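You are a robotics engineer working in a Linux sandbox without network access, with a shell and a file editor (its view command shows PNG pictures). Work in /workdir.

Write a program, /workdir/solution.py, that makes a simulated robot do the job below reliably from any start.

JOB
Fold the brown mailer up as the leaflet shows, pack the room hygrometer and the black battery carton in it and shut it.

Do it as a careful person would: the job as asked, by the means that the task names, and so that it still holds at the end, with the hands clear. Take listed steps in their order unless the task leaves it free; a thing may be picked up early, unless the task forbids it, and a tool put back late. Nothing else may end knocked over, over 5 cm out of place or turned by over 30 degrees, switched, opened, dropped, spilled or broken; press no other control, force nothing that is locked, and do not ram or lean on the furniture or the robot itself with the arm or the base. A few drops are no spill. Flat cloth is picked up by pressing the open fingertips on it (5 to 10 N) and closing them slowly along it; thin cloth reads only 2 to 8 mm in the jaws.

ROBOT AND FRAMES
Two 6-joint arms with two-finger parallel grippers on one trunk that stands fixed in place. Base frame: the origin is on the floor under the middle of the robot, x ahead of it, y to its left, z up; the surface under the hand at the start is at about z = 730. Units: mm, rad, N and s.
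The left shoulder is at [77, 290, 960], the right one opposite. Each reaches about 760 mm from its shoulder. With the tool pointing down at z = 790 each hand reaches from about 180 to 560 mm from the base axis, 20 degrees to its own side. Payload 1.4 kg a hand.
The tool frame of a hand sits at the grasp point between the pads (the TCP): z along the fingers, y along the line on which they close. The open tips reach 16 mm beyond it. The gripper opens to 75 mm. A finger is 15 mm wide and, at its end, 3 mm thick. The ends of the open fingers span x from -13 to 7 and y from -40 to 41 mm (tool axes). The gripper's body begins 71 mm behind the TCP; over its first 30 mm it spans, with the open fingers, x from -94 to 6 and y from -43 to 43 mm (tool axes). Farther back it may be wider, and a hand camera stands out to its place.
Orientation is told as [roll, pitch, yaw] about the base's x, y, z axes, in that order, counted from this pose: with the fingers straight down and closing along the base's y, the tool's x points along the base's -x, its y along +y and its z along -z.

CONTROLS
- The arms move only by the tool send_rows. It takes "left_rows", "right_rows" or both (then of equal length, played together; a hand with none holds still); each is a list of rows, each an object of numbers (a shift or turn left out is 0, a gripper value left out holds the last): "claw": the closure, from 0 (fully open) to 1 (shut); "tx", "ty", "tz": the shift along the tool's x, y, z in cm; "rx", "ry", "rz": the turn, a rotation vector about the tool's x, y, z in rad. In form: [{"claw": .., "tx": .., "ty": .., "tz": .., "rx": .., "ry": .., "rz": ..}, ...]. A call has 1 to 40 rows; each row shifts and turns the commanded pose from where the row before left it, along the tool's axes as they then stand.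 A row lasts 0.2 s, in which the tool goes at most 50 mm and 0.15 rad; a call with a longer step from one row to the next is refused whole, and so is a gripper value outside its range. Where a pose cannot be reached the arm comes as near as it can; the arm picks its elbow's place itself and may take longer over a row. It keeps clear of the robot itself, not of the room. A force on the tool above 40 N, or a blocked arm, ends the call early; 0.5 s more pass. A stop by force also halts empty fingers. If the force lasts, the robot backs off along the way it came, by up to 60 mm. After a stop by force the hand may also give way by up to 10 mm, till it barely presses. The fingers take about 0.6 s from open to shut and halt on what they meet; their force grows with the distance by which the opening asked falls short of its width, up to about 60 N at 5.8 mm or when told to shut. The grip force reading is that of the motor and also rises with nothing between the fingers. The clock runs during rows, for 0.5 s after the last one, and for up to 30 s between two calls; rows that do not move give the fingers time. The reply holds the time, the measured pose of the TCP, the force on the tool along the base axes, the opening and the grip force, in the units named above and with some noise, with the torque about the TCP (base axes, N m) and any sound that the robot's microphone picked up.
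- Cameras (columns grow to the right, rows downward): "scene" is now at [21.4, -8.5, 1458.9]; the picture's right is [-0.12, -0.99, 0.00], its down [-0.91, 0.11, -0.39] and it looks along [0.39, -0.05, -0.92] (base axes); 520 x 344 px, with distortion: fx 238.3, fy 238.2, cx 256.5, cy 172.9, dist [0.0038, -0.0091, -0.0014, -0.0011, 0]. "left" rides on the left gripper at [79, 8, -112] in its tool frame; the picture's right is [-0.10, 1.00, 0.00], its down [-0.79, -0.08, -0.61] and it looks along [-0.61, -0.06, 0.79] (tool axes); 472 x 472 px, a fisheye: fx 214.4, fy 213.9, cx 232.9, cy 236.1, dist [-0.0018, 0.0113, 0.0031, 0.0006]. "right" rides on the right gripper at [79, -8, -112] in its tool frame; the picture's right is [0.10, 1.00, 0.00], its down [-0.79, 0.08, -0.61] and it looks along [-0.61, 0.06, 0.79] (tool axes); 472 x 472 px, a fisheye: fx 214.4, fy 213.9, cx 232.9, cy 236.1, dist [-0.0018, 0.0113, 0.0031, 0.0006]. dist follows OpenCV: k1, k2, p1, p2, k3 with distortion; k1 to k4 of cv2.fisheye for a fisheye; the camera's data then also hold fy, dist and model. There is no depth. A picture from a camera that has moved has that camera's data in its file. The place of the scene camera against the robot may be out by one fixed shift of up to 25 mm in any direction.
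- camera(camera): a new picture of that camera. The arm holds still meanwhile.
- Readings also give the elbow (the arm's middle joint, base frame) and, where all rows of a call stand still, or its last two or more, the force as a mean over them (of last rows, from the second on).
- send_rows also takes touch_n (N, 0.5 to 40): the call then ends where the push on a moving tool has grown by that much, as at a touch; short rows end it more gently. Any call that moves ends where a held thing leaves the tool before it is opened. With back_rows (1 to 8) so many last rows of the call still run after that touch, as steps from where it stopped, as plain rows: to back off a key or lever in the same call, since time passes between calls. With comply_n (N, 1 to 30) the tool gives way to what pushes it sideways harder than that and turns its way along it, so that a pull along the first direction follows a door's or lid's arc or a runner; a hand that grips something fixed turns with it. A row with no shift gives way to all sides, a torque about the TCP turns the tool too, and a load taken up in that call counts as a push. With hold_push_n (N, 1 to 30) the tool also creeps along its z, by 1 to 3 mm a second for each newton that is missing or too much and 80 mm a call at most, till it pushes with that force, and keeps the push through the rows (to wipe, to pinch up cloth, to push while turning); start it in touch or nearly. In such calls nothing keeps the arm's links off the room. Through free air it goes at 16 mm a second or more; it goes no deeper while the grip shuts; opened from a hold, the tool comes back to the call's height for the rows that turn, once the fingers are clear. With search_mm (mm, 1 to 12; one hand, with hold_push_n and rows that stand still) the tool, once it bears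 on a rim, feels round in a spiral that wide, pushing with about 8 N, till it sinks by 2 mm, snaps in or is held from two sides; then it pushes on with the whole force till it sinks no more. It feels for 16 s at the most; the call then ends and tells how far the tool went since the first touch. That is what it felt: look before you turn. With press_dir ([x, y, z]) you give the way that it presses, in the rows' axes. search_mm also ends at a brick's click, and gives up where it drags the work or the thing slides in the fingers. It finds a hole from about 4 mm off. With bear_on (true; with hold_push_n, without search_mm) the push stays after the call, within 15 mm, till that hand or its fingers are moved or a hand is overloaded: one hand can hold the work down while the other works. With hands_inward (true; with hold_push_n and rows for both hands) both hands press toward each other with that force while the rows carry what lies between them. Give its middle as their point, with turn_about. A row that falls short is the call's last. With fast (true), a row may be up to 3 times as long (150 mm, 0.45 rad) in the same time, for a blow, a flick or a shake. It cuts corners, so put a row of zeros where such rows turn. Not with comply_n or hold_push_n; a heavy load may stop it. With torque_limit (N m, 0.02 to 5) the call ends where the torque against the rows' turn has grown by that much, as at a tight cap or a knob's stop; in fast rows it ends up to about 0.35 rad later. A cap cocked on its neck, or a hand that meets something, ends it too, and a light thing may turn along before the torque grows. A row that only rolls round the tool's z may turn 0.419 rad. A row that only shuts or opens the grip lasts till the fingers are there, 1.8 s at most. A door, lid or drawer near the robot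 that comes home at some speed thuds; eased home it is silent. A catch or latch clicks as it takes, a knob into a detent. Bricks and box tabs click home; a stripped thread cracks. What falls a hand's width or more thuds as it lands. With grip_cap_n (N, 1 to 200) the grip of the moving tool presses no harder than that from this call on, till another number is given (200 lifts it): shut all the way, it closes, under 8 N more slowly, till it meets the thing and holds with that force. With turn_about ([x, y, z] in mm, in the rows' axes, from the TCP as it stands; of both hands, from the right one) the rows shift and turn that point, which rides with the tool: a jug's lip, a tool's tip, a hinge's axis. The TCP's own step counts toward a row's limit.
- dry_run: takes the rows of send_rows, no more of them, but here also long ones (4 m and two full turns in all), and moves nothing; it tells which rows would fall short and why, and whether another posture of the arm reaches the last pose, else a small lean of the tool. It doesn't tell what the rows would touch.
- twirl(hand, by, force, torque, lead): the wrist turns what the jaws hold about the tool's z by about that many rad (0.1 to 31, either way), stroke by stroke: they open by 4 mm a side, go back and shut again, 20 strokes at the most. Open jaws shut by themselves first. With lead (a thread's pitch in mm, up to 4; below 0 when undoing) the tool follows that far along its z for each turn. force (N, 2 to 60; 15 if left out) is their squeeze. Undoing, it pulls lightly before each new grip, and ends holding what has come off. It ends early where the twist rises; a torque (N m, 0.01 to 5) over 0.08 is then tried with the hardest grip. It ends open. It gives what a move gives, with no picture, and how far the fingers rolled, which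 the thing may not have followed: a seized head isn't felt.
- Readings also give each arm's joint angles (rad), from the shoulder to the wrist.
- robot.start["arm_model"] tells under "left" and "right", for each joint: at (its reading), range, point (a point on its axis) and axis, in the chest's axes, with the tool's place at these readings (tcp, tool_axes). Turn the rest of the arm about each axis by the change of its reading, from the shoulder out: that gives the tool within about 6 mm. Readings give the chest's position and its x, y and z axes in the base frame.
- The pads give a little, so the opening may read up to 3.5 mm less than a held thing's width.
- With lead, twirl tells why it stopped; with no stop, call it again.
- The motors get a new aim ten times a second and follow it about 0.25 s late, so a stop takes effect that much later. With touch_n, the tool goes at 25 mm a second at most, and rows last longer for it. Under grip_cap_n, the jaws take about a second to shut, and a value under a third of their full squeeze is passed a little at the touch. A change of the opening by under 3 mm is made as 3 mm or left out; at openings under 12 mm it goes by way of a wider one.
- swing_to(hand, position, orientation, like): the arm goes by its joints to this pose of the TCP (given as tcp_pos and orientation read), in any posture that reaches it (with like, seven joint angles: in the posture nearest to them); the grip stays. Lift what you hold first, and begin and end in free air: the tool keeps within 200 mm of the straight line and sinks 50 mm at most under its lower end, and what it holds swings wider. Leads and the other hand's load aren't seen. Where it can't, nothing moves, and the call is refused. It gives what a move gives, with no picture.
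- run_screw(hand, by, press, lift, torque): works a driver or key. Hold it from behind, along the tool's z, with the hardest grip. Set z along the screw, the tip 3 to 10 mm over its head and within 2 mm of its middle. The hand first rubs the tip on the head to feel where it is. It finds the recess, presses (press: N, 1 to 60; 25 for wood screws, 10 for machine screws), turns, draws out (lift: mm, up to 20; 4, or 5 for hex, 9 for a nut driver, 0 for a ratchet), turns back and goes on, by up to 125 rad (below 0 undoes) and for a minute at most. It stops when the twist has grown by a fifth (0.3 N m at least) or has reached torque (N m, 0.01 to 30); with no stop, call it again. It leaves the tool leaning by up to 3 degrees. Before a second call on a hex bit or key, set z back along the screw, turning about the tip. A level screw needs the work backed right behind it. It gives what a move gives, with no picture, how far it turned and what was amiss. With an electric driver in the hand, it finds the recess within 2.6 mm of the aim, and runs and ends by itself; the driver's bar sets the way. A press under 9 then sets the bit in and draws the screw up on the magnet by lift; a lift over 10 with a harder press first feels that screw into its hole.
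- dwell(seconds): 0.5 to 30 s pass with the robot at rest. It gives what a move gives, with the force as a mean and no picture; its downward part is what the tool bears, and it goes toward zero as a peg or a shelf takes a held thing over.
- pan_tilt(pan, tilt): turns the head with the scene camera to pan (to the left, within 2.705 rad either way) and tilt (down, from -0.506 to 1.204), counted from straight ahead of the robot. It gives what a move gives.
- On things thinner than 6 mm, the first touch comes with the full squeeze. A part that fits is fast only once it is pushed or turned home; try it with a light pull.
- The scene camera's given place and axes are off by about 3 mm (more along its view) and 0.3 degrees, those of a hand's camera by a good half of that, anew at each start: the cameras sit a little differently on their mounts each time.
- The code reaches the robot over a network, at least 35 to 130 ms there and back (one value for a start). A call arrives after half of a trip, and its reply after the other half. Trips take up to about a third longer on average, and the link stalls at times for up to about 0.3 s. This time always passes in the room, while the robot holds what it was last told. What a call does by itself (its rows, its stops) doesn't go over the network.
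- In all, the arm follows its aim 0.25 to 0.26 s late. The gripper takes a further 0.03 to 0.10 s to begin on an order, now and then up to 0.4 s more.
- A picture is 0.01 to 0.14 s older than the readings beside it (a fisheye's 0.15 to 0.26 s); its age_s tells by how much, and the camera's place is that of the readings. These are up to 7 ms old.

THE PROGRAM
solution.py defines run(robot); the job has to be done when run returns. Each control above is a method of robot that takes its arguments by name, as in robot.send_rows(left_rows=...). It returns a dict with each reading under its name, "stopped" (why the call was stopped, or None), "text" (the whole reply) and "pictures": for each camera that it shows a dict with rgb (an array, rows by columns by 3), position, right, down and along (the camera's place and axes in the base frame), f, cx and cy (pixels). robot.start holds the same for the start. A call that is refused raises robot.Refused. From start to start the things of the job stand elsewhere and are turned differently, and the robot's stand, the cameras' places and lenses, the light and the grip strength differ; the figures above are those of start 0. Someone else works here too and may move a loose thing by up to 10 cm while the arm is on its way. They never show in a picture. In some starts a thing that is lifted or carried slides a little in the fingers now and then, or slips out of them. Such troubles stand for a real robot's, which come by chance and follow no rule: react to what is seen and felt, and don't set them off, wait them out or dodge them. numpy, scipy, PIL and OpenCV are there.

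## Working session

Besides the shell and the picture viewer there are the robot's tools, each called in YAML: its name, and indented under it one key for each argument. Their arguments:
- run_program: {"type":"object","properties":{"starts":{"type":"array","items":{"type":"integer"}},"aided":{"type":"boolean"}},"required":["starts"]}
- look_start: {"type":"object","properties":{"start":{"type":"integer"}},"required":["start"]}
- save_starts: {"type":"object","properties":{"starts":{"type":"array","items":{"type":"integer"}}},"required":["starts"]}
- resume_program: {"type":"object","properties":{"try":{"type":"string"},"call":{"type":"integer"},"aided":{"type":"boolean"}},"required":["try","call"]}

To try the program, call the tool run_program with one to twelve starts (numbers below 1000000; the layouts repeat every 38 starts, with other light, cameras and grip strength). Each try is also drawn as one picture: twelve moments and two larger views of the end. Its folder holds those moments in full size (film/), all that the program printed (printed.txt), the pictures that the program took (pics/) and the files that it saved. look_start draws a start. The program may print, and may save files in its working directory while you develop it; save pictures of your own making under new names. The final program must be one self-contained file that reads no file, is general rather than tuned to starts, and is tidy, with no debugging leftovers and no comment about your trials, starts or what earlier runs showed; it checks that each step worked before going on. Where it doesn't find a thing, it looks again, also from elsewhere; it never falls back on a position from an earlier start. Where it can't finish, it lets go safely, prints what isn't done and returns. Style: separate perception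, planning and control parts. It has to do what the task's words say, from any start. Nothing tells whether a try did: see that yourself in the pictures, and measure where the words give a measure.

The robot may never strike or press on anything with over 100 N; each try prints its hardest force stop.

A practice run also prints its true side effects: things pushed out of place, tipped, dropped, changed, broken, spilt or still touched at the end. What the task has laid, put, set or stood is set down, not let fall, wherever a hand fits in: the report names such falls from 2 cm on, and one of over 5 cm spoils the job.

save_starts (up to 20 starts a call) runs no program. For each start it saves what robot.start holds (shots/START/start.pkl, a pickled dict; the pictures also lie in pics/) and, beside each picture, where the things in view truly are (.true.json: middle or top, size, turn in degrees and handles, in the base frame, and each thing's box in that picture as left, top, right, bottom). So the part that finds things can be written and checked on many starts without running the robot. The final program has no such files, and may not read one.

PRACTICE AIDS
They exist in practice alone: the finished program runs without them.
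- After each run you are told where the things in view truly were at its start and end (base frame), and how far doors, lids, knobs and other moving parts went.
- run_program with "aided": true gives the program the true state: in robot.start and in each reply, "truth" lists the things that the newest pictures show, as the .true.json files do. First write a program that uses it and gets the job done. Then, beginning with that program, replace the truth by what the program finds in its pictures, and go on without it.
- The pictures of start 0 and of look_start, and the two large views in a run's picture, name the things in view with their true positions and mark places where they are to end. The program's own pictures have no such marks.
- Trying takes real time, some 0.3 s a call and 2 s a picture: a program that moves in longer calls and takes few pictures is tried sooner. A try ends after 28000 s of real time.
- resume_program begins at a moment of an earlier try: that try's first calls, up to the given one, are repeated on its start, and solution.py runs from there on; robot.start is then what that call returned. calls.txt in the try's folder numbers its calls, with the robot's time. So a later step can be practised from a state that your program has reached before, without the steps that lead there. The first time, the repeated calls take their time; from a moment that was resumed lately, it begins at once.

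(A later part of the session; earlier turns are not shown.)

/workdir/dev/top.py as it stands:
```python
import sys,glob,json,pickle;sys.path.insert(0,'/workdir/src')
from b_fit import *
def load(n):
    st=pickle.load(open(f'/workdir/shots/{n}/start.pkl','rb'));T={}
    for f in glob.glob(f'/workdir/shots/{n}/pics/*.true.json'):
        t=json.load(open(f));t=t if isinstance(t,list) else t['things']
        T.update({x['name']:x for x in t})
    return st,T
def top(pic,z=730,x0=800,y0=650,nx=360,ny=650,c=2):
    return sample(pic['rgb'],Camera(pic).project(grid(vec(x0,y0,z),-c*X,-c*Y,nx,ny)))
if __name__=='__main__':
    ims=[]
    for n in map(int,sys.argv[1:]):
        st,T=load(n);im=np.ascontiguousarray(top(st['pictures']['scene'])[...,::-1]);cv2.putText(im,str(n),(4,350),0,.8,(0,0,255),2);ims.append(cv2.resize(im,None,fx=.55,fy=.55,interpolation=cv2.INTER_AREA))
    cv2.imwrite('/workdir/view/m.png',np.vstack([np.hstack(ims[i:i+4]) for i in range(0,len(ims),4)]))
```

```bash
cd /workdir; cat src/c_find.py src/dev.py; cat dev/full.py; cat dev/build.py; nproc
```

```text
from b_fit import *

# ============================================================================================
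# Perception: finding the blank, the items and the free table in a view from above
# ============================================================================================


WHOLE_TABLE = (100, -640, 2), 4, (190, 330)


class TopView:
    """A picture laid onto a level plane above the table, rows along x and columns along y. Its layers
    are the warmth, the greenness and the lightness of each cell, counted from the table's."""

    def __init__(self, camera, rgb, corner, cell, shape):
        self.corner, self.cell, self.eye = vec(*corner), cell, camera.position
        pixels = camera.project(grid(self.corner, cell * X, cell * Y, *shape))
        logs = np.log(sample(cv2.GaussianBlur(rgb.astype(np.float32), (0, 0), 0.6), pixels) + 4)
        red, green, blue = logs.transpose(2, 0, 1)
        layers = np.dstack([red - blue, green - (red + blue) / 2, logs.mean(2)])
        lit = layers[layers[..., 2] >= np.percentile(layers[..., 2], 50)]
        self.layers = layers - np.median(lit[lit[:, 0] >= np.percentile(lit[:, 0], 40)], axis=0)

    def place(self, row, column):
        return self.corner[:2] + self.cell * vec(row, column)

    def cells(self, points):
        return (points - self.corner[:2]) / self.cell

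    def bare(self):
        """Cells that have the colour of wood or card."""
        warmth, green, light = cv2.GaussianBlur(self.layers, (0, 0), 0.7).transpose(2, 0, 1)
        return (np.abs(warmth - 0.08) < 0.28) & (np.abs(green) < 0.12) & (light > -0.9)


def paint(image, outline, colour, cell):
    """Fills an outline, given in mm from the image's middle."""
    corners = np.round((np.array(outline)[:, ::-1] / cell + len(image) // 2) * 16).astype(np.int32)
    return cv2.fillPoly(image, [corners], colour, cv2.LINE_AA, 4)


def flat_turn(angle):
    return about(UP, angle)[:2, :2]


def blank_guesses(top, count=4):
    """Likely poses (x, y, yaw) of the flat blank: it is darker than the table, its creases more so."""
    bare = cv2.erode(top.bare().astype(np.float32), np.ones((3, 3)))
    light = top.layers[..., 2]
    local = cv2.GaussianBlur(light * bare, (0, 0), 10 / top.cell) / (cv2.GaussianBlur(bare, (0, 0), 10 / top.cell) + 1e-3)
    detail, size, found = np.tanh((light - local) / 0.04) * bare, 2 * int(350 / top.cell) + 1, []
    for yaw in range(-180, 180, 3):
        drawing = np.zeros((size, size), np.uint8)
        for _, outline in PANELS.values():
            paint(drawing, np.array(outline) @ flat_turn(yaw).T, 200, top.cell)
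        for name in FOLDS:
            outline = PANELS[name][1]
            paint(drawing, np.array([outline[0], outline[-1]]) @ flat_turn(yaw).T, 255, top.cell)
        shade = -drawing.astype(np.float32)
        kernel = cv2.GaussianBlur(shade, (0, 0), 2.5 / top.cell) - cv2.GaussianBlur(shade, (0, 0), 10 / top.cell)
        match = cv2.filter2D(detail, -1, kernel, borderType=cv2.BORDER_CONSTANT)
        found.append((match.max(), *top.place(*np.unravel_index(match.argmax(), match.shape)), yaw))
    guesses = []
    for _, x, y, yaw in sorted(found, reverse=True):
        if all(np.hypot(x - a, y - b) > 30 or abs(wrapped(yaw - c)) > 10 for a, b, c in guesses):
            guesses.append((x, y, yaw))
    return guesses[:count]


class Item:
    """A thing to pack: its size, its colour and the printed patch on its face, as top view layers."""

    WEIGHTS = np.float32([1, 2.5, 0.35])

    def __init__(self, name, size, colour, patch, patch_colour):
        self.name, self.size, self.colour, self.patch, self.patch_colour = name, size, colour, patch, patch_colour

    def drawing(self, yaw, skew, cell):
        """The item from above; skew is how far its foot seems to lie from its top."""
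        def corners(half, low, high):
            return np.array([(-half, low), (half, low), (half, high), (-half, high)]) @ flat_turn(yaw).T

        def cover(outline):
            return paint(np.zeros((size, size), np.uint8), outline, 255, cell)[..., None] / np.float32(255)

        size, (width, length, _) = 2 * int(62 / cell) + 1, self.size
        face = corners(width / 2 - cell / 2, cell / 2 - length / 2, length / 2 - cell / 2)
        whole = cv2.convexHull(np.float32([*face, *(face + skew)]))[:, 0]
        image = cover(whole) * np.float32(self.colour)
        image += cover(corners(*self.patch)) * (np.float32(self.patch_colour) - np.float32(self.colour))
        return cv2.GaussianBlur(image * self.WEIGHTS, (0, 0), 2 / cell)

    def shows_print(self, top, spot):
        """Whether the patch's hue differs from the rest of the face as it should."""
        def hue(along):
            points = np.array([(a, b) for a in range(-16, 17, 4) for b in along]) @ flat_turn(spot[2]).T + spot[:2]
            return np.median(sample(np.float32(top.layers[..., :2]), top.cells(points)[None, :, ::-1])[0], axis=0)

        _, low, high = self.patch
        wanted = (vec(*self.patch_colour) - self.colour)[:2]
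        return (hue(range(low + 3, high - 2, 3)) - hue(range(3 - self.size[1] // 2, low - 2, 3))) @ wanted > 0.2 * wanted @ wanted

    def find(self, top, yaws):
        """The best match (x, y, yaw) in a top view at the height of the item's face, or None."""
        middle = top.place(*(vec(*top.layers.shape[:2]) / 2))
        skew = (top.eye[:2] - middle) * self.size[2] / top.eye[2]
        image = np.clip(top.layers, (-0.5, -0.2, -1), (0.7, 0.2, 0.4)).astype(np.float32) * self.WEIGHTS
        size = len(self.drawing(0, skew, top.cell))
        window = cv2.getStructuringElement(cv2.MORPH_ELLIPSE, (size, size)).astype(np.float32)
        window /= window.sum()
        variance = (cv2.filter2D(image**2, -1, window) - cv2.filter2D(image, -1, window) ** 2).sum(2)
        matches = []
        for yaw in yaws:
            drawing = self.drawing(yaw, skew, top.cell)
            drawing -= (drawing * window[..., None]).sum((0, 1))
            kernel = drawing * window[..., None] / np.sqrt((drawing**2 * window[..., None]).sum())
            match = sum(cv2.filter2D(image[..., k], -1, kernel[..., k]) for k in range(3)) / np.sqrt(variance + 0.004)
            matches.append((match.max(), *top.place(*np.unravel_index(match.argmax(), match.shape)), yaw))
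        spots = [vec(*spot) for score, *spot in sorted(matches, reverse=True) if score > 0.45]
        return next((spot for spot in spots if self.shows_print(top, spot)), None)


HYGROMETER = Item("room hygrometer", (54, 78, 20), (-0.42, -0.07, 0.2), (21, -12, 33), (-0.42, 0.06, -0.1))
CARTON = Item("black battery carton", (52, 60, 17), (-0.45, -0.08, -0.8), (25, 13, 29), (0.6, 0.04, -0.25))


class Table:
    """The table's front edge, and how far each spot lies from anything that stands on the table."""

    def __init__(self, top, outline):
        self.top = top
        bare = cv2.morphologyEx(top.bare().astype(np.uint8), cv2.MORPH_CLOSE, np.ones((2, 2)))
        labels = cv2.connectedComponents(cv2.morphologyEx(bare, cv2.MORPH_OPEN, np.ones((3, 3))))[1]
        free = labels == 1 + np.bincount(labels.ravel(), minlength=2)[1:].argmax()
        middle = free[:, free.shape[1] // 3:-free.shape[1] // 3]
        first = int((middle.mean(1) > 0.5).argmax())
        self.edge = min(top.place(first, 0)[0], outline[:, 0].min() + 15)
        free[:first + 4] = True
        inside, outside = (cv2.distanceTransform(np.uint8(mask), cv2.DIST_L2, 5) for mask in (free, ~free))
        self.distance = top.cell * (inside - outside)

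    def room(self, points):
        cells = np.clip(np.round(self.top.cells(points)).astype(int), 0, np.array(self.distance.shape) - 1)
        return self.distance[cells[..., 0], cells[..., 1]]
"""development hooks: logging against the truth, marks, offline check"""
import os,sys,glob,pickle,traceback,time
from g_job import *
import g_job,f_steps,e_control,b_fit
sys.path.insert(0,'/workdir/dev');import coll
OFF=bool(os.environ.get('OFF'))
K=Key
np.set_printoptions(precision=1,suppress=True,linewidth=200)
SHORT={'front wall':'F','back wall':'B','lid':'L','tuck flap':'T'}
for a,b in (('left','l'),('right','r')):
    SHORT.update({a+' front ear':b+'fe',a+' back ear':b+'be',a+' outer wall':b+'o',a+' wall top':b+'t',a+' inner wall':b+'i',a+' lid wing':b+'w'})
KNOWN='time_s,left_tcp_pos,left_orientation,left_force,left_mean force,left_wrist_torque,left_finger_gap,left_finger_force,left_joint angles,left_elbow,chest position,chest axes'.split(',')+['head pan, tilt']
def f3(v): return ','.join(str(int(round(x))) for x in v)
def say(*a): print(*a) if OFF else print(*a,file=open('log.txt','a'))
def site():
    fr=[f for f in traceback.extract_stack() if os.path.basename(f.filename) in('f_steps.py','g_job.py','solution.py','x.py')]
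    return f'{fr[-1].name[:11]}:{fr[-1].lineno}' if fr else ''
def draw(view,x,scale=2):
    folds=folds_of(x);ev=Evidence(view,x,folds,2);cam=view.placed(x);R,t=panel_frames(folds)
    im=cv2.resize(view.rgb[...,::-1],None,fx=scale,fy=scale,interpolation=cv2.INTER_CUBIC)
    for i,f,rr in zip(ev.strokes,ev.flat,ev.likeness):
        uv=(cam.project(np.array([f-STROKE_HALF[i]*.4,f+STROKE_HALF[i]*.4])@R[STROKE_PANEL[i]].T+t[STROKE_PANEL[i]])+.5)*scale-.5;v=rr[3:6].max()
        cv2.line(im,*(tuple(np.round(a*16).astype(int)) for a in uv),(255,0,0) if v==UNSEEN else (0,200,0) if v>.4 else (0,0,255),1,cv2.LINE_AA,4)
    return im
def hand_points(gap):
    P=[];L=[]
    for z in (-71,-86,-101,-130,-160):
        for a in np.arange(16)*np.pi/8:
            c,n=np.cos(a),np.sin(a);m=max(abs(c),abs(n))**(.6 if z>-110 else 0);P.append((-44+(50 if z>-110 else 38)*c/m,(43 if z>-110 else 38)*n/m,z));L.append('body')
    for x in np.linspace(-85,0,5):
        for y in (-25,0,25): P.append((x,y,-71));L.append('body')
    for t in np.linspace(0,1,7): P.append((-10+t*95,0,-150+t*30));L.append('cam')
    for d in np.array(np.meshgrid(*[(-13,13)]*3)).reshape(3,-1).T: P.append(vec(88,0,-120)+d);L.append('cam')
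    for z in (16,0,-20,-32,-45,-58):
        for x in np.linspace(6,max(-5+(z-16)*1.0,-85),5):
            for sg in(-1,1):
                for th in (0,min(3+.23*(16-z),44-gap/2) ): P.append((x,sg*(gap/2+th),z));L.append('fin')
    return np.array(P,float),np.array(L)
OUT={n:np.array(PANELS[n][1],np.float32) for n in NAMES}
def clearance(p,R,gap,folds,fingers):
    P,L=hand_points(gap)
    if not fingers: P,L=P[L!='fin'],L[L!='fin']
    W=p+P@R.T;T,S=panel_frames(folds);best=(W[:,2].min(),L[W[:,2].argmin()],'table')
    for k,n in enumerate(NAMES):
        loc=(W-S[k])@T[k]
        for i in np.flatnonzero(np.abs(loc[:,2])<12):
            d=np.hypot(max(0,-cv2.pointPolygonTest(OUT[n],(float(loc[i,0]),float(loc[i,1])),True)),loc[i,2])-1.4
            if d<best[0]: best=(d,L[i],n)
    return best
def arm_clearance(rig,hand,q,folds):
    P=chain(hand,q)[2];shift=rig.belief.true_pose(hand,q)[0]-chain(hand,q)[0];C=np.r_[np.linspace(P[2],P[3],8),np.linspace(P[3],P[4],3)]+shift
    W=(C-rig.belief.origin)@rig.belief.axes;T,S=panel_frames(folds);best=(99,'','')
    for k,n in enumerate(NAMES):
        loc=(W-S[k])@T[k]
        for i in np.flatnonzero(np.abs(loc[:,2])<70):
            best=min(best,(np.hypot(max(0,-cv2.pointPolygonTest(OUT[n],(float(loc[i,0]),float(loc[i,1])),True)),loc[i,2])-40,'arm',n))
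    return best
class Proxy:
    """counts calls and keeps the truth"""
    def __init__(s,robot,rig): s.robot,s.rig,s.start,s.Refused=robot,rig,robot.start,getattr(robot,'Refused',Exception)
    def __getattr__(s,name):
        def call(**kw):
            s.rig.n+=1;r=getattr(s.robot,name)(**kw);s.rig.truth(r);return r
        return call
FITS=[]
_init=Fit.__init__
def _spy(self,view,*a): _init(self,view,*a);FITS.append((self,view))
Fit.__init__=_spy
class Dev(Rig):
    def __init__(s,robot):
        s.n=0;s.ang={};s.things={};s.shown={};s.tb=None;s.at='';s.hands=[];s.clear=vec(99,99,99);s.truth(robot.start);Rig.__init__(s,Proxy(robot,s))
    def truth(s,r):
        got=r.get('truth') or []
        for t in got:
            s.things[t['name']]=t
            if t['name']=='brown mailer': s.tb=t
            elif 'now' in t and t['name'].startswith('brown'): s.ang[SHORT[t['name'][13:]]]=t['now']
        names={SHORT.get(t['name'][13:]):t for t in got if 'now' in t}
        for e,w in (('fe','F'),('be','B')):
            for k in ('l'+e,'r'+e):
                if w not in names and k in names and abs(names[k]['now']-90)<12 and 'axis' in names[k]: s.ang[w]=round(deg(np.arctan2(abs(names[k]['axis'][2]),np.hypot(*names[k]['axis'][:2]))),1)
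    def state(s):
        if not s.tb: return ''
        b=s.belief.axes.T@(np.array(s.tb['centre'])-s.belief.origin);new={k:round(v) for k,v in s.ang.items()}
        o=f" box{f3(b)},y{wrapped(s.tb['yaw']-deg(s.belief.mean[2])):.0f}"+(f",t{s.tb['tilt']} " if s.tb['tilt'] else ' ')+' '.join(f'{k}={v}' for k,v in sorted(new.items()) if abs(v-s.shown.get(k,0))>1)
        s.shown.update({k:v for k,v in new.items() if abs(v-s.shown.get(k,0))>1})
        for name,t in s.things.items():
            if not name.startswith(('brown','goal')) and 'centre' in t:
                c=np.array([*t['centre'],t.get('yaw',0)],float);old=s.shown.setdefault(name,c)
                if norm(c[:3]-old[:3])>4 or abs(wrapped(c[3]-old[3]))>4:
                    s.shown[name]=c;o+=f" [{name[-6:]} {f3(s.belief.axes.T@(c[:3]-s.belief.origin))},y{wrapped(c[3]-s.belief.place[2]):.0f}"+(f",t{t['tilt']}]" if t.get('tilt') else ']')
        return o
    def play(s,keys,**kw):
        s.clear=vec(999,999,999);s.pan=(99,'','');lead=Arm.lead;swing=any(k[-1].swing for k in keys.values())
        def spy(arm,*a):
            o=lead(arm,*a);qc={h:A.loaded+A.drift*joint_play(chain(h,A.wanted)[2]) for h,A in s.arms.items()}
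            s.clear=np.minimum(s.clear,[coll.dbody(arm.hand,qc[arm.hand]),coll.darm(qc['left'],qc['right']),100*joint_margin(qc[arm.hand])])
            if OFF and os.environ.get('PC'): s.pan=min(s.pan,clearance(*s.in_box(arm.hand,a[0],np.zeros(3)),arm.gap,s.belief.folds,swing),arm_clearance(s,arm.hand,a[0],s.belief.folds))
            return o
        Arm.lead=spy
        try: Rig.play(s,keys,**kw)
        finally: Arm.lead=lead
    def send(s,rows,options):
        if OFF:
            s.n+=1;s.clicks+=1
            for h,A in s.arms.items(): A.q=A.wanted;s.reply[h+'_finger_gap']=max(A.gap,3)
            if min(s.clear*vec(1,1,2))<float(os.environ.get('CL',5)): say(site(),'clear',f3(s.clear),*(f3(s.where(h)[0]) for h in rows))
            if s.pan[0]<float(os.environ.get('PC',6)): say(site(),'PANEL',round(s.pan[0]),*s.pan[1:],*(f3(s.where(h)[0]) for h in rows))
            return
        s.hands=list(rows);s.at=site();return Rig.send(s,rows,options)
    def read(s,r):
        Rig.read(s,r);o=f'{s.n} {s.at}'
        with open('joints.pkl','ab') as f:
            for h in s.hands: A=s.arms[h];pickle.dump((s.n,s.at,h,A.wanted,A.loaded,A.drift,A.q,A.force,r[h+'_force'],solve_joints(h,*A.command)),f)
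        note=[l[:400 if "reach" in l else 60] for l in r['text'].split('\n') if not (l.split(':')[0].replace('right','left') in KNOWN or 'joints allow' in l or 'stops so far' in l)]
        for h in s.hands:
            (p,R),(p1,R1)=s.where(h),s.aim(h);a=deg(rotvec_of(R@R1.T))
            o+=f" {h[0]} {f3(p)} e{f3(p-p1)}"+(f" r{f3(a)}" if norm(a)>3 else '')+f" F{f3(s.belief.axes.T@r[h+'_force'])} g{r[h+'_finger_gap']:.0f}"+(f"/{r[h+'_finger_force']:.0f}" if r[h+'_finger_force']>2 else '')
        say(o+s.state(),f'CLEAR {f3(s.clear)}' if min(s.clear)<3 else '',note or '')
    def picture(s,name):
        if OFF: return s.robot.start['pictures'][name]
        picture=Rig.picture(s,name)
        pickle.dump(dict(name=name,pic=picture,at=site(),reply={k:v for k,v in s.reply.items() if k!='pictures'},belief=s.belief,arms=s.arms,ang=s.ang,tb=s.tb,things=s.things),open(f'pic{s.n:03d}{name[0]}.pkl','wb'));return picture
    def look(s,name,guesses=({},),picture=None,places=None):
        if OFF:
            if places: s.belief.mean[:3]=*s.tb['centre'][:2],rad(s.tb['yaw'])
            return True
        sd=np.sqrt(np.diag(s.belief.covariance))[s.belief.FOLD];FITS.clear();t=time.process_time();ok=Rig.look(s,name,guesses,picture,places);f=s.belief.folds
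        fit,view=max(FITS,key=lambda p:p[0].score())
        say(f"{s.n} LOOK {name[0]} q{fit.quality:.2f}{'' if ok else ' BAD'} c{fit.cost:.0f} n{len(fit.found)}"+(f" s{f3([p[0].score() for p in FITS[:5]])}" if len(FITS)>1 else '')+(f" tip {f3(s.where(name)[0])}" if name in SIDE else f' at {f3(s.belief.place)}')+s.state(),*(f'{k}~{f[k]:.0f}({s.ang.get(k,0):.0f})' for k,d in zip(FOLDS,sd) if d>4.5 or abs(f[k]-s.ang.get(k,f[k]))>4))
        cv2.imwrite(f'fit{s.n:03d}{name[0]}.jpg',draw(view,fit.x))
        return ok
def mark(job,tag):
    rig=job.rig
    if OFF: return say('==',tag,f3(rig.belief.place)) if os.environ.get('V') else None
    robot,reply=rig.robot,rig.reply;rig.robot=None;rig.reply={k:v for k,v in reply.items() if k!='pictures'}
    pickle.dump(job,open(f'state{rig.n}.pkl','wb'));rig.robot,rig.reply=robot,reply;say('== mark',rig.n,tag,f3(rig.belief.place),f"t{reply['time_s']:.0f}")
JOB=[]
def done_until(job,name): job.done=[t for _,t,_ in Job.STAGES[:[f.__name__ for f,_,_ in Job.STAGES].index(name)]]
def report(text):
    e=sys.exc_info()[1];say('!!',text[:200],[f'{f.name}:{f.lineno}' for f in traceback.extract_tb(e.__traceback__)[1:] if 'dev.py' not in f.filename][:4] if e else '')
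Job.report=staticmethod(report)
def load(robot,run,n,start=None):
    job=pickle.load(open(glob.glob(f'/workdir/runs/{run:03d}_start{"*" if start is None else start}/state{n}.pkl')[0],'rb'));job.rig.robot=Proxy(robot,job.rig);JOB[:]=[job];return job
def new(robot):
    job=Job(Dev(robot));JOB[:]=[job];return job
def marked(f,name):
    def g(*a,**k):
        mark(JOB[0],name);return f(*a,**k)
    g.__name__=name;return g
Job.STAGES=[(marked(f,f.__name__),t,u) for f,t,u in Job.STAGES]
for name in 'pinch_front press_front wedge_tuck clamp_ears roll_wall seat_wall crease_tuck close_lid fold_wing put_in'.split(): setattr(g_job,name,marked(getattr(g_job,name),'  '+name))
_spot=f_steps.spot_item
def spot(rig,name,item,near=None,floor=0.0):
    t=rig.things.get(item.name)
    if OFF: return vec(*t['centre'][:2],t['yaw']) if not floor else vec(*(rig.belief.origin+rig.belief.axes@at(name,40,-7,0))[:2],rig.belief.place[2]+90)
    p=_spot(rig,name,item,near,floor)
    say(f"{rig.n} SPOT {name[0]} {item.name[-6:]}",*(['none'] if p is None else [f3(p),f"off {f3(p[:2]-t['centre'][:2])},y{wrapped(p[2]-t['yaw'],180):.0f}" if t else '']));return p
f_steps.spot_item=g_job.spot_item=spot
_best=Needs.best_place
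def best(self,table,belief):
    cost,place=_best(self,table,belief)
    if not OFF or os.environ.get('V') or cost>25: say(f'   {site()} place {f3(place)} cost {self.table_cost(table,place):.0f}+{self.reach_cost(belief,place):.0f} here {f3(belief.place)} {self.table_cost(table,belief.place):.0f}+{self.reach_cost(belief,belief.place):.0f} edge {table.edge:.0f}')
    return cost,place
Needs.best_place=best
def guard(f):
    def run(robot):
        try: f(robot);say('END',JOB[0].rig.n,' '.join(f'{k}={v:.0f}' for k,v in JOB[0].rig.ang.items()))
        except Exception as e: say('EXC',repr(e)[:200],[f'{f.name}:{f.lineno}' for f in traceback.extract_tb(e.__traceback__)[1:] if 'dev.py' not in f.filename])
    return run
import sys; sys.path.insert(0,'/workdir/src')
from dev import *
@guard
def run(robot):
    new(robot).run()
import re,sys
parts=[open(f'/workdir/src/{n}.py').read() for n in 'a_geometry b_fit c_find d_plan e_control f_steps g_job'.split()]
text='\n\n'.join(re.sub(r'^from [a-g]_\w+ import \*\n+','',p,flags=re.M).strip('\n')+'\n' for p in parts)
open(sys.argv[1] if len(sys.argv)>1 else '/workdir/solution.py','w').write(text)
print(len(text.split('\n')),'lines')
2
```

```bash
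cd /workdir; cat runs/07[5-9]_*/log.txt runs/08*_*/log.txt 2>/dev/null | grep -o "\['.*\]$" | sed 's/[0-9]\+/N/g' | cut -c1-140 | sort | uniq -c | sort -rn | head -30; grep -h '!!' runs/08*_*/log.txt | cut -c1-260
```

```text
     12 ['heard: click, click']
      6 ['stopped in row N (left hand): the held thing left the tool; the comman']
      6 ['set_front:N']
      6 ['run:N', 'run:N', 'attempt:N', 'withdraw:N']
      4 ['stopped in row N (right hand): the arm was blocked; the com']
      4 ['shut:N', 'crease_tuck:N', 'move:N', 'play:N']
      4 ['set_front:N', '<genexpr>:N', 'press_front:N', 'trim:N']
      3 ['stopped in row N (right hand): the held thing left the tool']
      3 ['stopped in row N (left hand): the force on the tool passed i']
      3 ['run:N', 'run:N', 'shut:N']
      3 ['pack_hygrometer:N', 'pack:N']
      2 ['stopped in row N (right hand): the held thing left the tool; the comma']
      2 ['stopped in row N (right hand): the force on the tool passed']
      2 ['stopped in row N (right hand): the force on the tool passed its limit ']
      2 ['stopped in row N (right hand): the arm was blocked (hand on ']
      2 ['stopped in row N (left hand): the held thing left the tool; ']
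      2 ['first_wall:N', 'clamp_ears:N']
      1 ['the left forearm leant on something, up to N N']
      1 ['the left forearm leant on something, up to N N', 'stopped in row N (left hand): the force on the tool passed its limit ']
      1 ['stopped in row N (right hand): the held thing left the tool;']
      1 ['stopped in row N (right hand): the arm was blocked; the comm']
      1 ['stopped in row N (right hand): the arm was blocked (hand on']
      1 ['stopped in row N (left hand): the force on the tool passed its limit a']
      1 ['stopped in row N (left hand): the force on the tool passed ']
      1 ['run:N', 'shut:N']
      1 ['run:N', 'seat_wall:N']
      1 ['run:N', 'seat_wall:N', 'move:N', 'play:N']
      1 ['run:N', 'run:N', 'raise_front:N', 'pinch_front:N', 'move:N', 'play:N']
      1 ['run:N', 'run:N', 'raise_front:N', 'pinch_front:N', 'approach:N', 'move:N', 'play:N']
      1 ['run:N', 'run:N', 'pack_hygrometer:N', 'pack:N', 'pick:N', 'move:N', 'play:N']
!! Trouble in setting the front wall upright: the front wall does not stay upright ['set_front:67']
!! Trouble in setting the front wall upright: the front wall does not stay upright ['set_front:67']
!! Trouble in setting the front wall upright: the front wall does not stay upright ['set_front:67']
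!! Trouble in setting the front wall upright: the front wall does not stay upright ['set_front:67']
!! Trouble in setting the front wall upright: the front wall does not stay upright ['set_front:67']
!! Trouble in setting the front wall upright: the front wall does not stay upright ['set_front:67']
!! Trouble in rolling one side wall: the right wall did not click in ['first_wall:96', 'seat_wall:373']
!! Trouble in rolling one side wall: stopped in row 7 (right hand): the arm was blocked; the commanded pose is now the measured one ['first_wall:94', 'clamp_ears:327', 'trim:184', 'move:178']
!! Trouble in rolling one side wall: the walls slipped in the grip ['first_wall:94', 'clamp_ears:340']
!! Trouble in rolling one side wall: the walls slipped in the grip ['first_wall:94', 'clamp_ears:340']
!! Not done: rolling one side wall; rolling the other side wall; packing the hygrometer; packing the battery carton; folding the lid's wings; shutting the lid 
!! Trouble in shutting the lid: stopped in row 31 (right hand): the arm was blocked; the commanded pose is now the measured one ['shut:151', 'crease_tuck:537', 'move:178', 'play:160']
!! Trouble in shutting the lid: stopped in row 20 (right hand): the arm was blocked; the commanded pose is now the measured one ['shut:151', 'crease_tuck:537', 'move:178', 'play:160']
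!! Trouble in shutting the lid: stopped in row 20 (right hand): the arm was blocked; the commanded pose is now the measured one ['shut:151', 'crease_tuck:537', 'move:178', 'play:160']
!! Trouble in shutting the lid: stopped in row 20 (right hand): the arm was blocked; the commanded pose is now the measured one ['shut:151', 'crease_tuck:537', 'move:178', 'play:160']
!! Not done: shutting the lid 
!! Trouble in raising the front wall: stopped in row 6 (left hand): the force on the tool passed its limit at 40 N (the readings are from after the stop); the commanded pose is now the measured one ['raise_front:56', 'pinch_front:164', 'move:178', 'play:160']
!! Trouble in setting the front wall upright: stopped in row 8 (right hand): the arm was blocked (hand on something outside); the commanded pose is now the measured one ['set_front:63', '<genexpr>:63', 'press_front:214', 'trim:184']
!! Trouble in setting the front wall upright: stopped in row 14 (right hand): the force on the tool passed its limit at 48 N (the readings are from after the stop); the commanded pose is now the measured ['set_front:63', '<genexpr>:63', 'press_front:214', 'tri
!! Trouble in setting the front wall upright: the right hand cannot reach far enough ['set_front:63', '<genexpr>:63', 'press_front:214', 'trim:184']
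!! Trouble in setting the front wall upright: stopped in row 24 (right hand): the force on the tool passed its limit at 40 N (the readings are from after the stop); the commanded pose is now the measured ['set_front:63', '<genexpr>:63', 'press_front:214', 'tri
!! Not done: setting the front wall upright; folding the ears of one side; folding the ears of the other side; rolling one side wall; rolling the other side wall; packing the hygrometer; packing the batt 
!! Trouble in packing the hygrometer: the room hygrometer does not lie in the box ['pack_hygrometer:133', 'pack:130']
!! Trouble in packing the hygrometer: stopped in row 15 (left hand): the force on the tool passed its limit at 62 N (the readings are from after the stop); the commanded pose is now the measured one ['pack_hygrometer:133', 'pack:120', 'move:178', 'play:160']
!! Trouble in packing the hygrometer: the room hygrometer does not lie in the box ['pack_hygrometer:133', 'pack:130']
!! Trouble in packing the hygrometer: the room hygrometer does not lie in the box ['pack_hygrometer:133', 'pack:130']
!! Not done: packing the hygrometer; packing the battery carton; folding the lid's wings; shutting the lid 
```

```bash
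cd /workdir; cat dev/ed.py dev/off.py dev/lg.py; ls dev runs | head -150
```

```text
def sub(p,*pairs):
    p='/workdir/src/'+p;s=open(p).read()
    for a,b in zip(pairs[::2],pairs[1::2]):
        assert s.count(a)==1,(p,a,s.count(a))
        s=s.replace(a,b)
    open(p,'w').write(s)

def cut(p,a,b,new):
    p='/workdir/src/'+p;s=open(p).read();assert s.count(a)==1,a;i=s.index(a);j=s.index(b,i) if b else len(s);open(p,'w').write(s[:i]+new+s[j:])
import os,sys;os.environ['OFF']='1';sys.path.insert(0,'/workdir/src')
from dev import *
from top import load as shot
class Fake:
    Refused=KeyError
    def __init__(s,n):
        s.start,T=shot(n);s.start['truth']=list(T.values())
        for f in sorted(glob.glob("/workdir/runs/*_start*/pic003s.pkl")):
            if int(f.split('_start')[1].split('/')[0])%38==n: s.start['pictures']['scene']=pickle.load(open(f,'rb'))['pic']
    def pan_tilt(s,**k): return {}
f_steps.grip=g_job.grip=lambda *a,**k:None
Dev.torque=lambda s,h:np.zeros(3)
_pick=f_steps.pick
def pick(rig,*a):
    g=Dev.gap;Dev.gap=lambda s,h:53
    try: return _pick(rig,*a)
    finally: Dev.gap=g
g_job.pick=pick
_seat=g_job.seat_wall
for n in map(int,sys.argv[1:]):
    say('#',n);t=time.time()
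    guard(lambda r:new(r).run())(Fake(n))
import sys,re
r,s,a,b=map(int,sys.argv[1:5]);n=0;w=int(sys.argv[5]) if len(sys.argv)>5 else 150
for l in open(f'/workdir/runs/{r:03d}_start{s}/log.txt'):
    m=re.match(r'(?:== mark )?(\d+) ',l)
    if m: n=int(m[1])
    if a<=n<=b and ' place ' not in l: print(re.sub(r' +',' ',l.rstrip())[:w])
dev:
__pycache__
build.py
cam.py
coll.npy
coll.py
ed.py
err28.pkl
err29.pkl
feas.py
fitc.py
fitk.py
full.py
h0.py
h1.py
h2.py
h3.py
kin.py
kin0.py
last.sh
lg.py
mont.py
off.py
off.sh
probe.pkl
reach.py
st3.py
steps.py
t1.py
t10.py
t11.py
t12.py
t13.py
t14.py
t1g.py
t2.py
t20.py
t21.py
t22.py
t23.py
t24.py
t25.py
t26.py
t3.py
t30.py
t4.py
t5.py
t6.py
t7.py
t8.py
t9.py
top.py
vis.py

runs:
003_start0
004_start0
005_start0
006_start0
007_start33
008_start33
009_start33
010_start33
011_start33
012_start24
013_start24
014_start5
015_start24
016_start5
017_start5
018_start5
019_start5
020_start24
021_start24
022_start20
023_start33
024_start24
025_start33
026_start24
027_start24
028_start24
029_start24
030_start5
031_start5
032_start37
033_start37
034_start37
035_start37
036_start37
037_start37
038_start37
039_start37
040_start24
041_start17
041_start23
041_start24
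042_start24
043_start24
044_start24
045_start24
046_start24
047_start24
048_start24
049_start24
050_start24
051_start24
052_start24
053_start24
054_start24
055_start24
056_start24
057_start24
058_start24
059_start24
060_start24
061_start24
062_start24
063_start24
064_start24
065_start24
066_start24
067_start24
068_start24
069_start24
070_start24
071_start24
072_start24
073_start24
074_start24
074_start33
075_start33
076_start33
077_start33
078_start12
078_start16
078_start2
078_start24
078_start27
078_start29
078_start5
078_start9
079_start33
080_start16
080_start2
080_start24
080_start27
080_start5
080_start9
081_start27
082_start16
```

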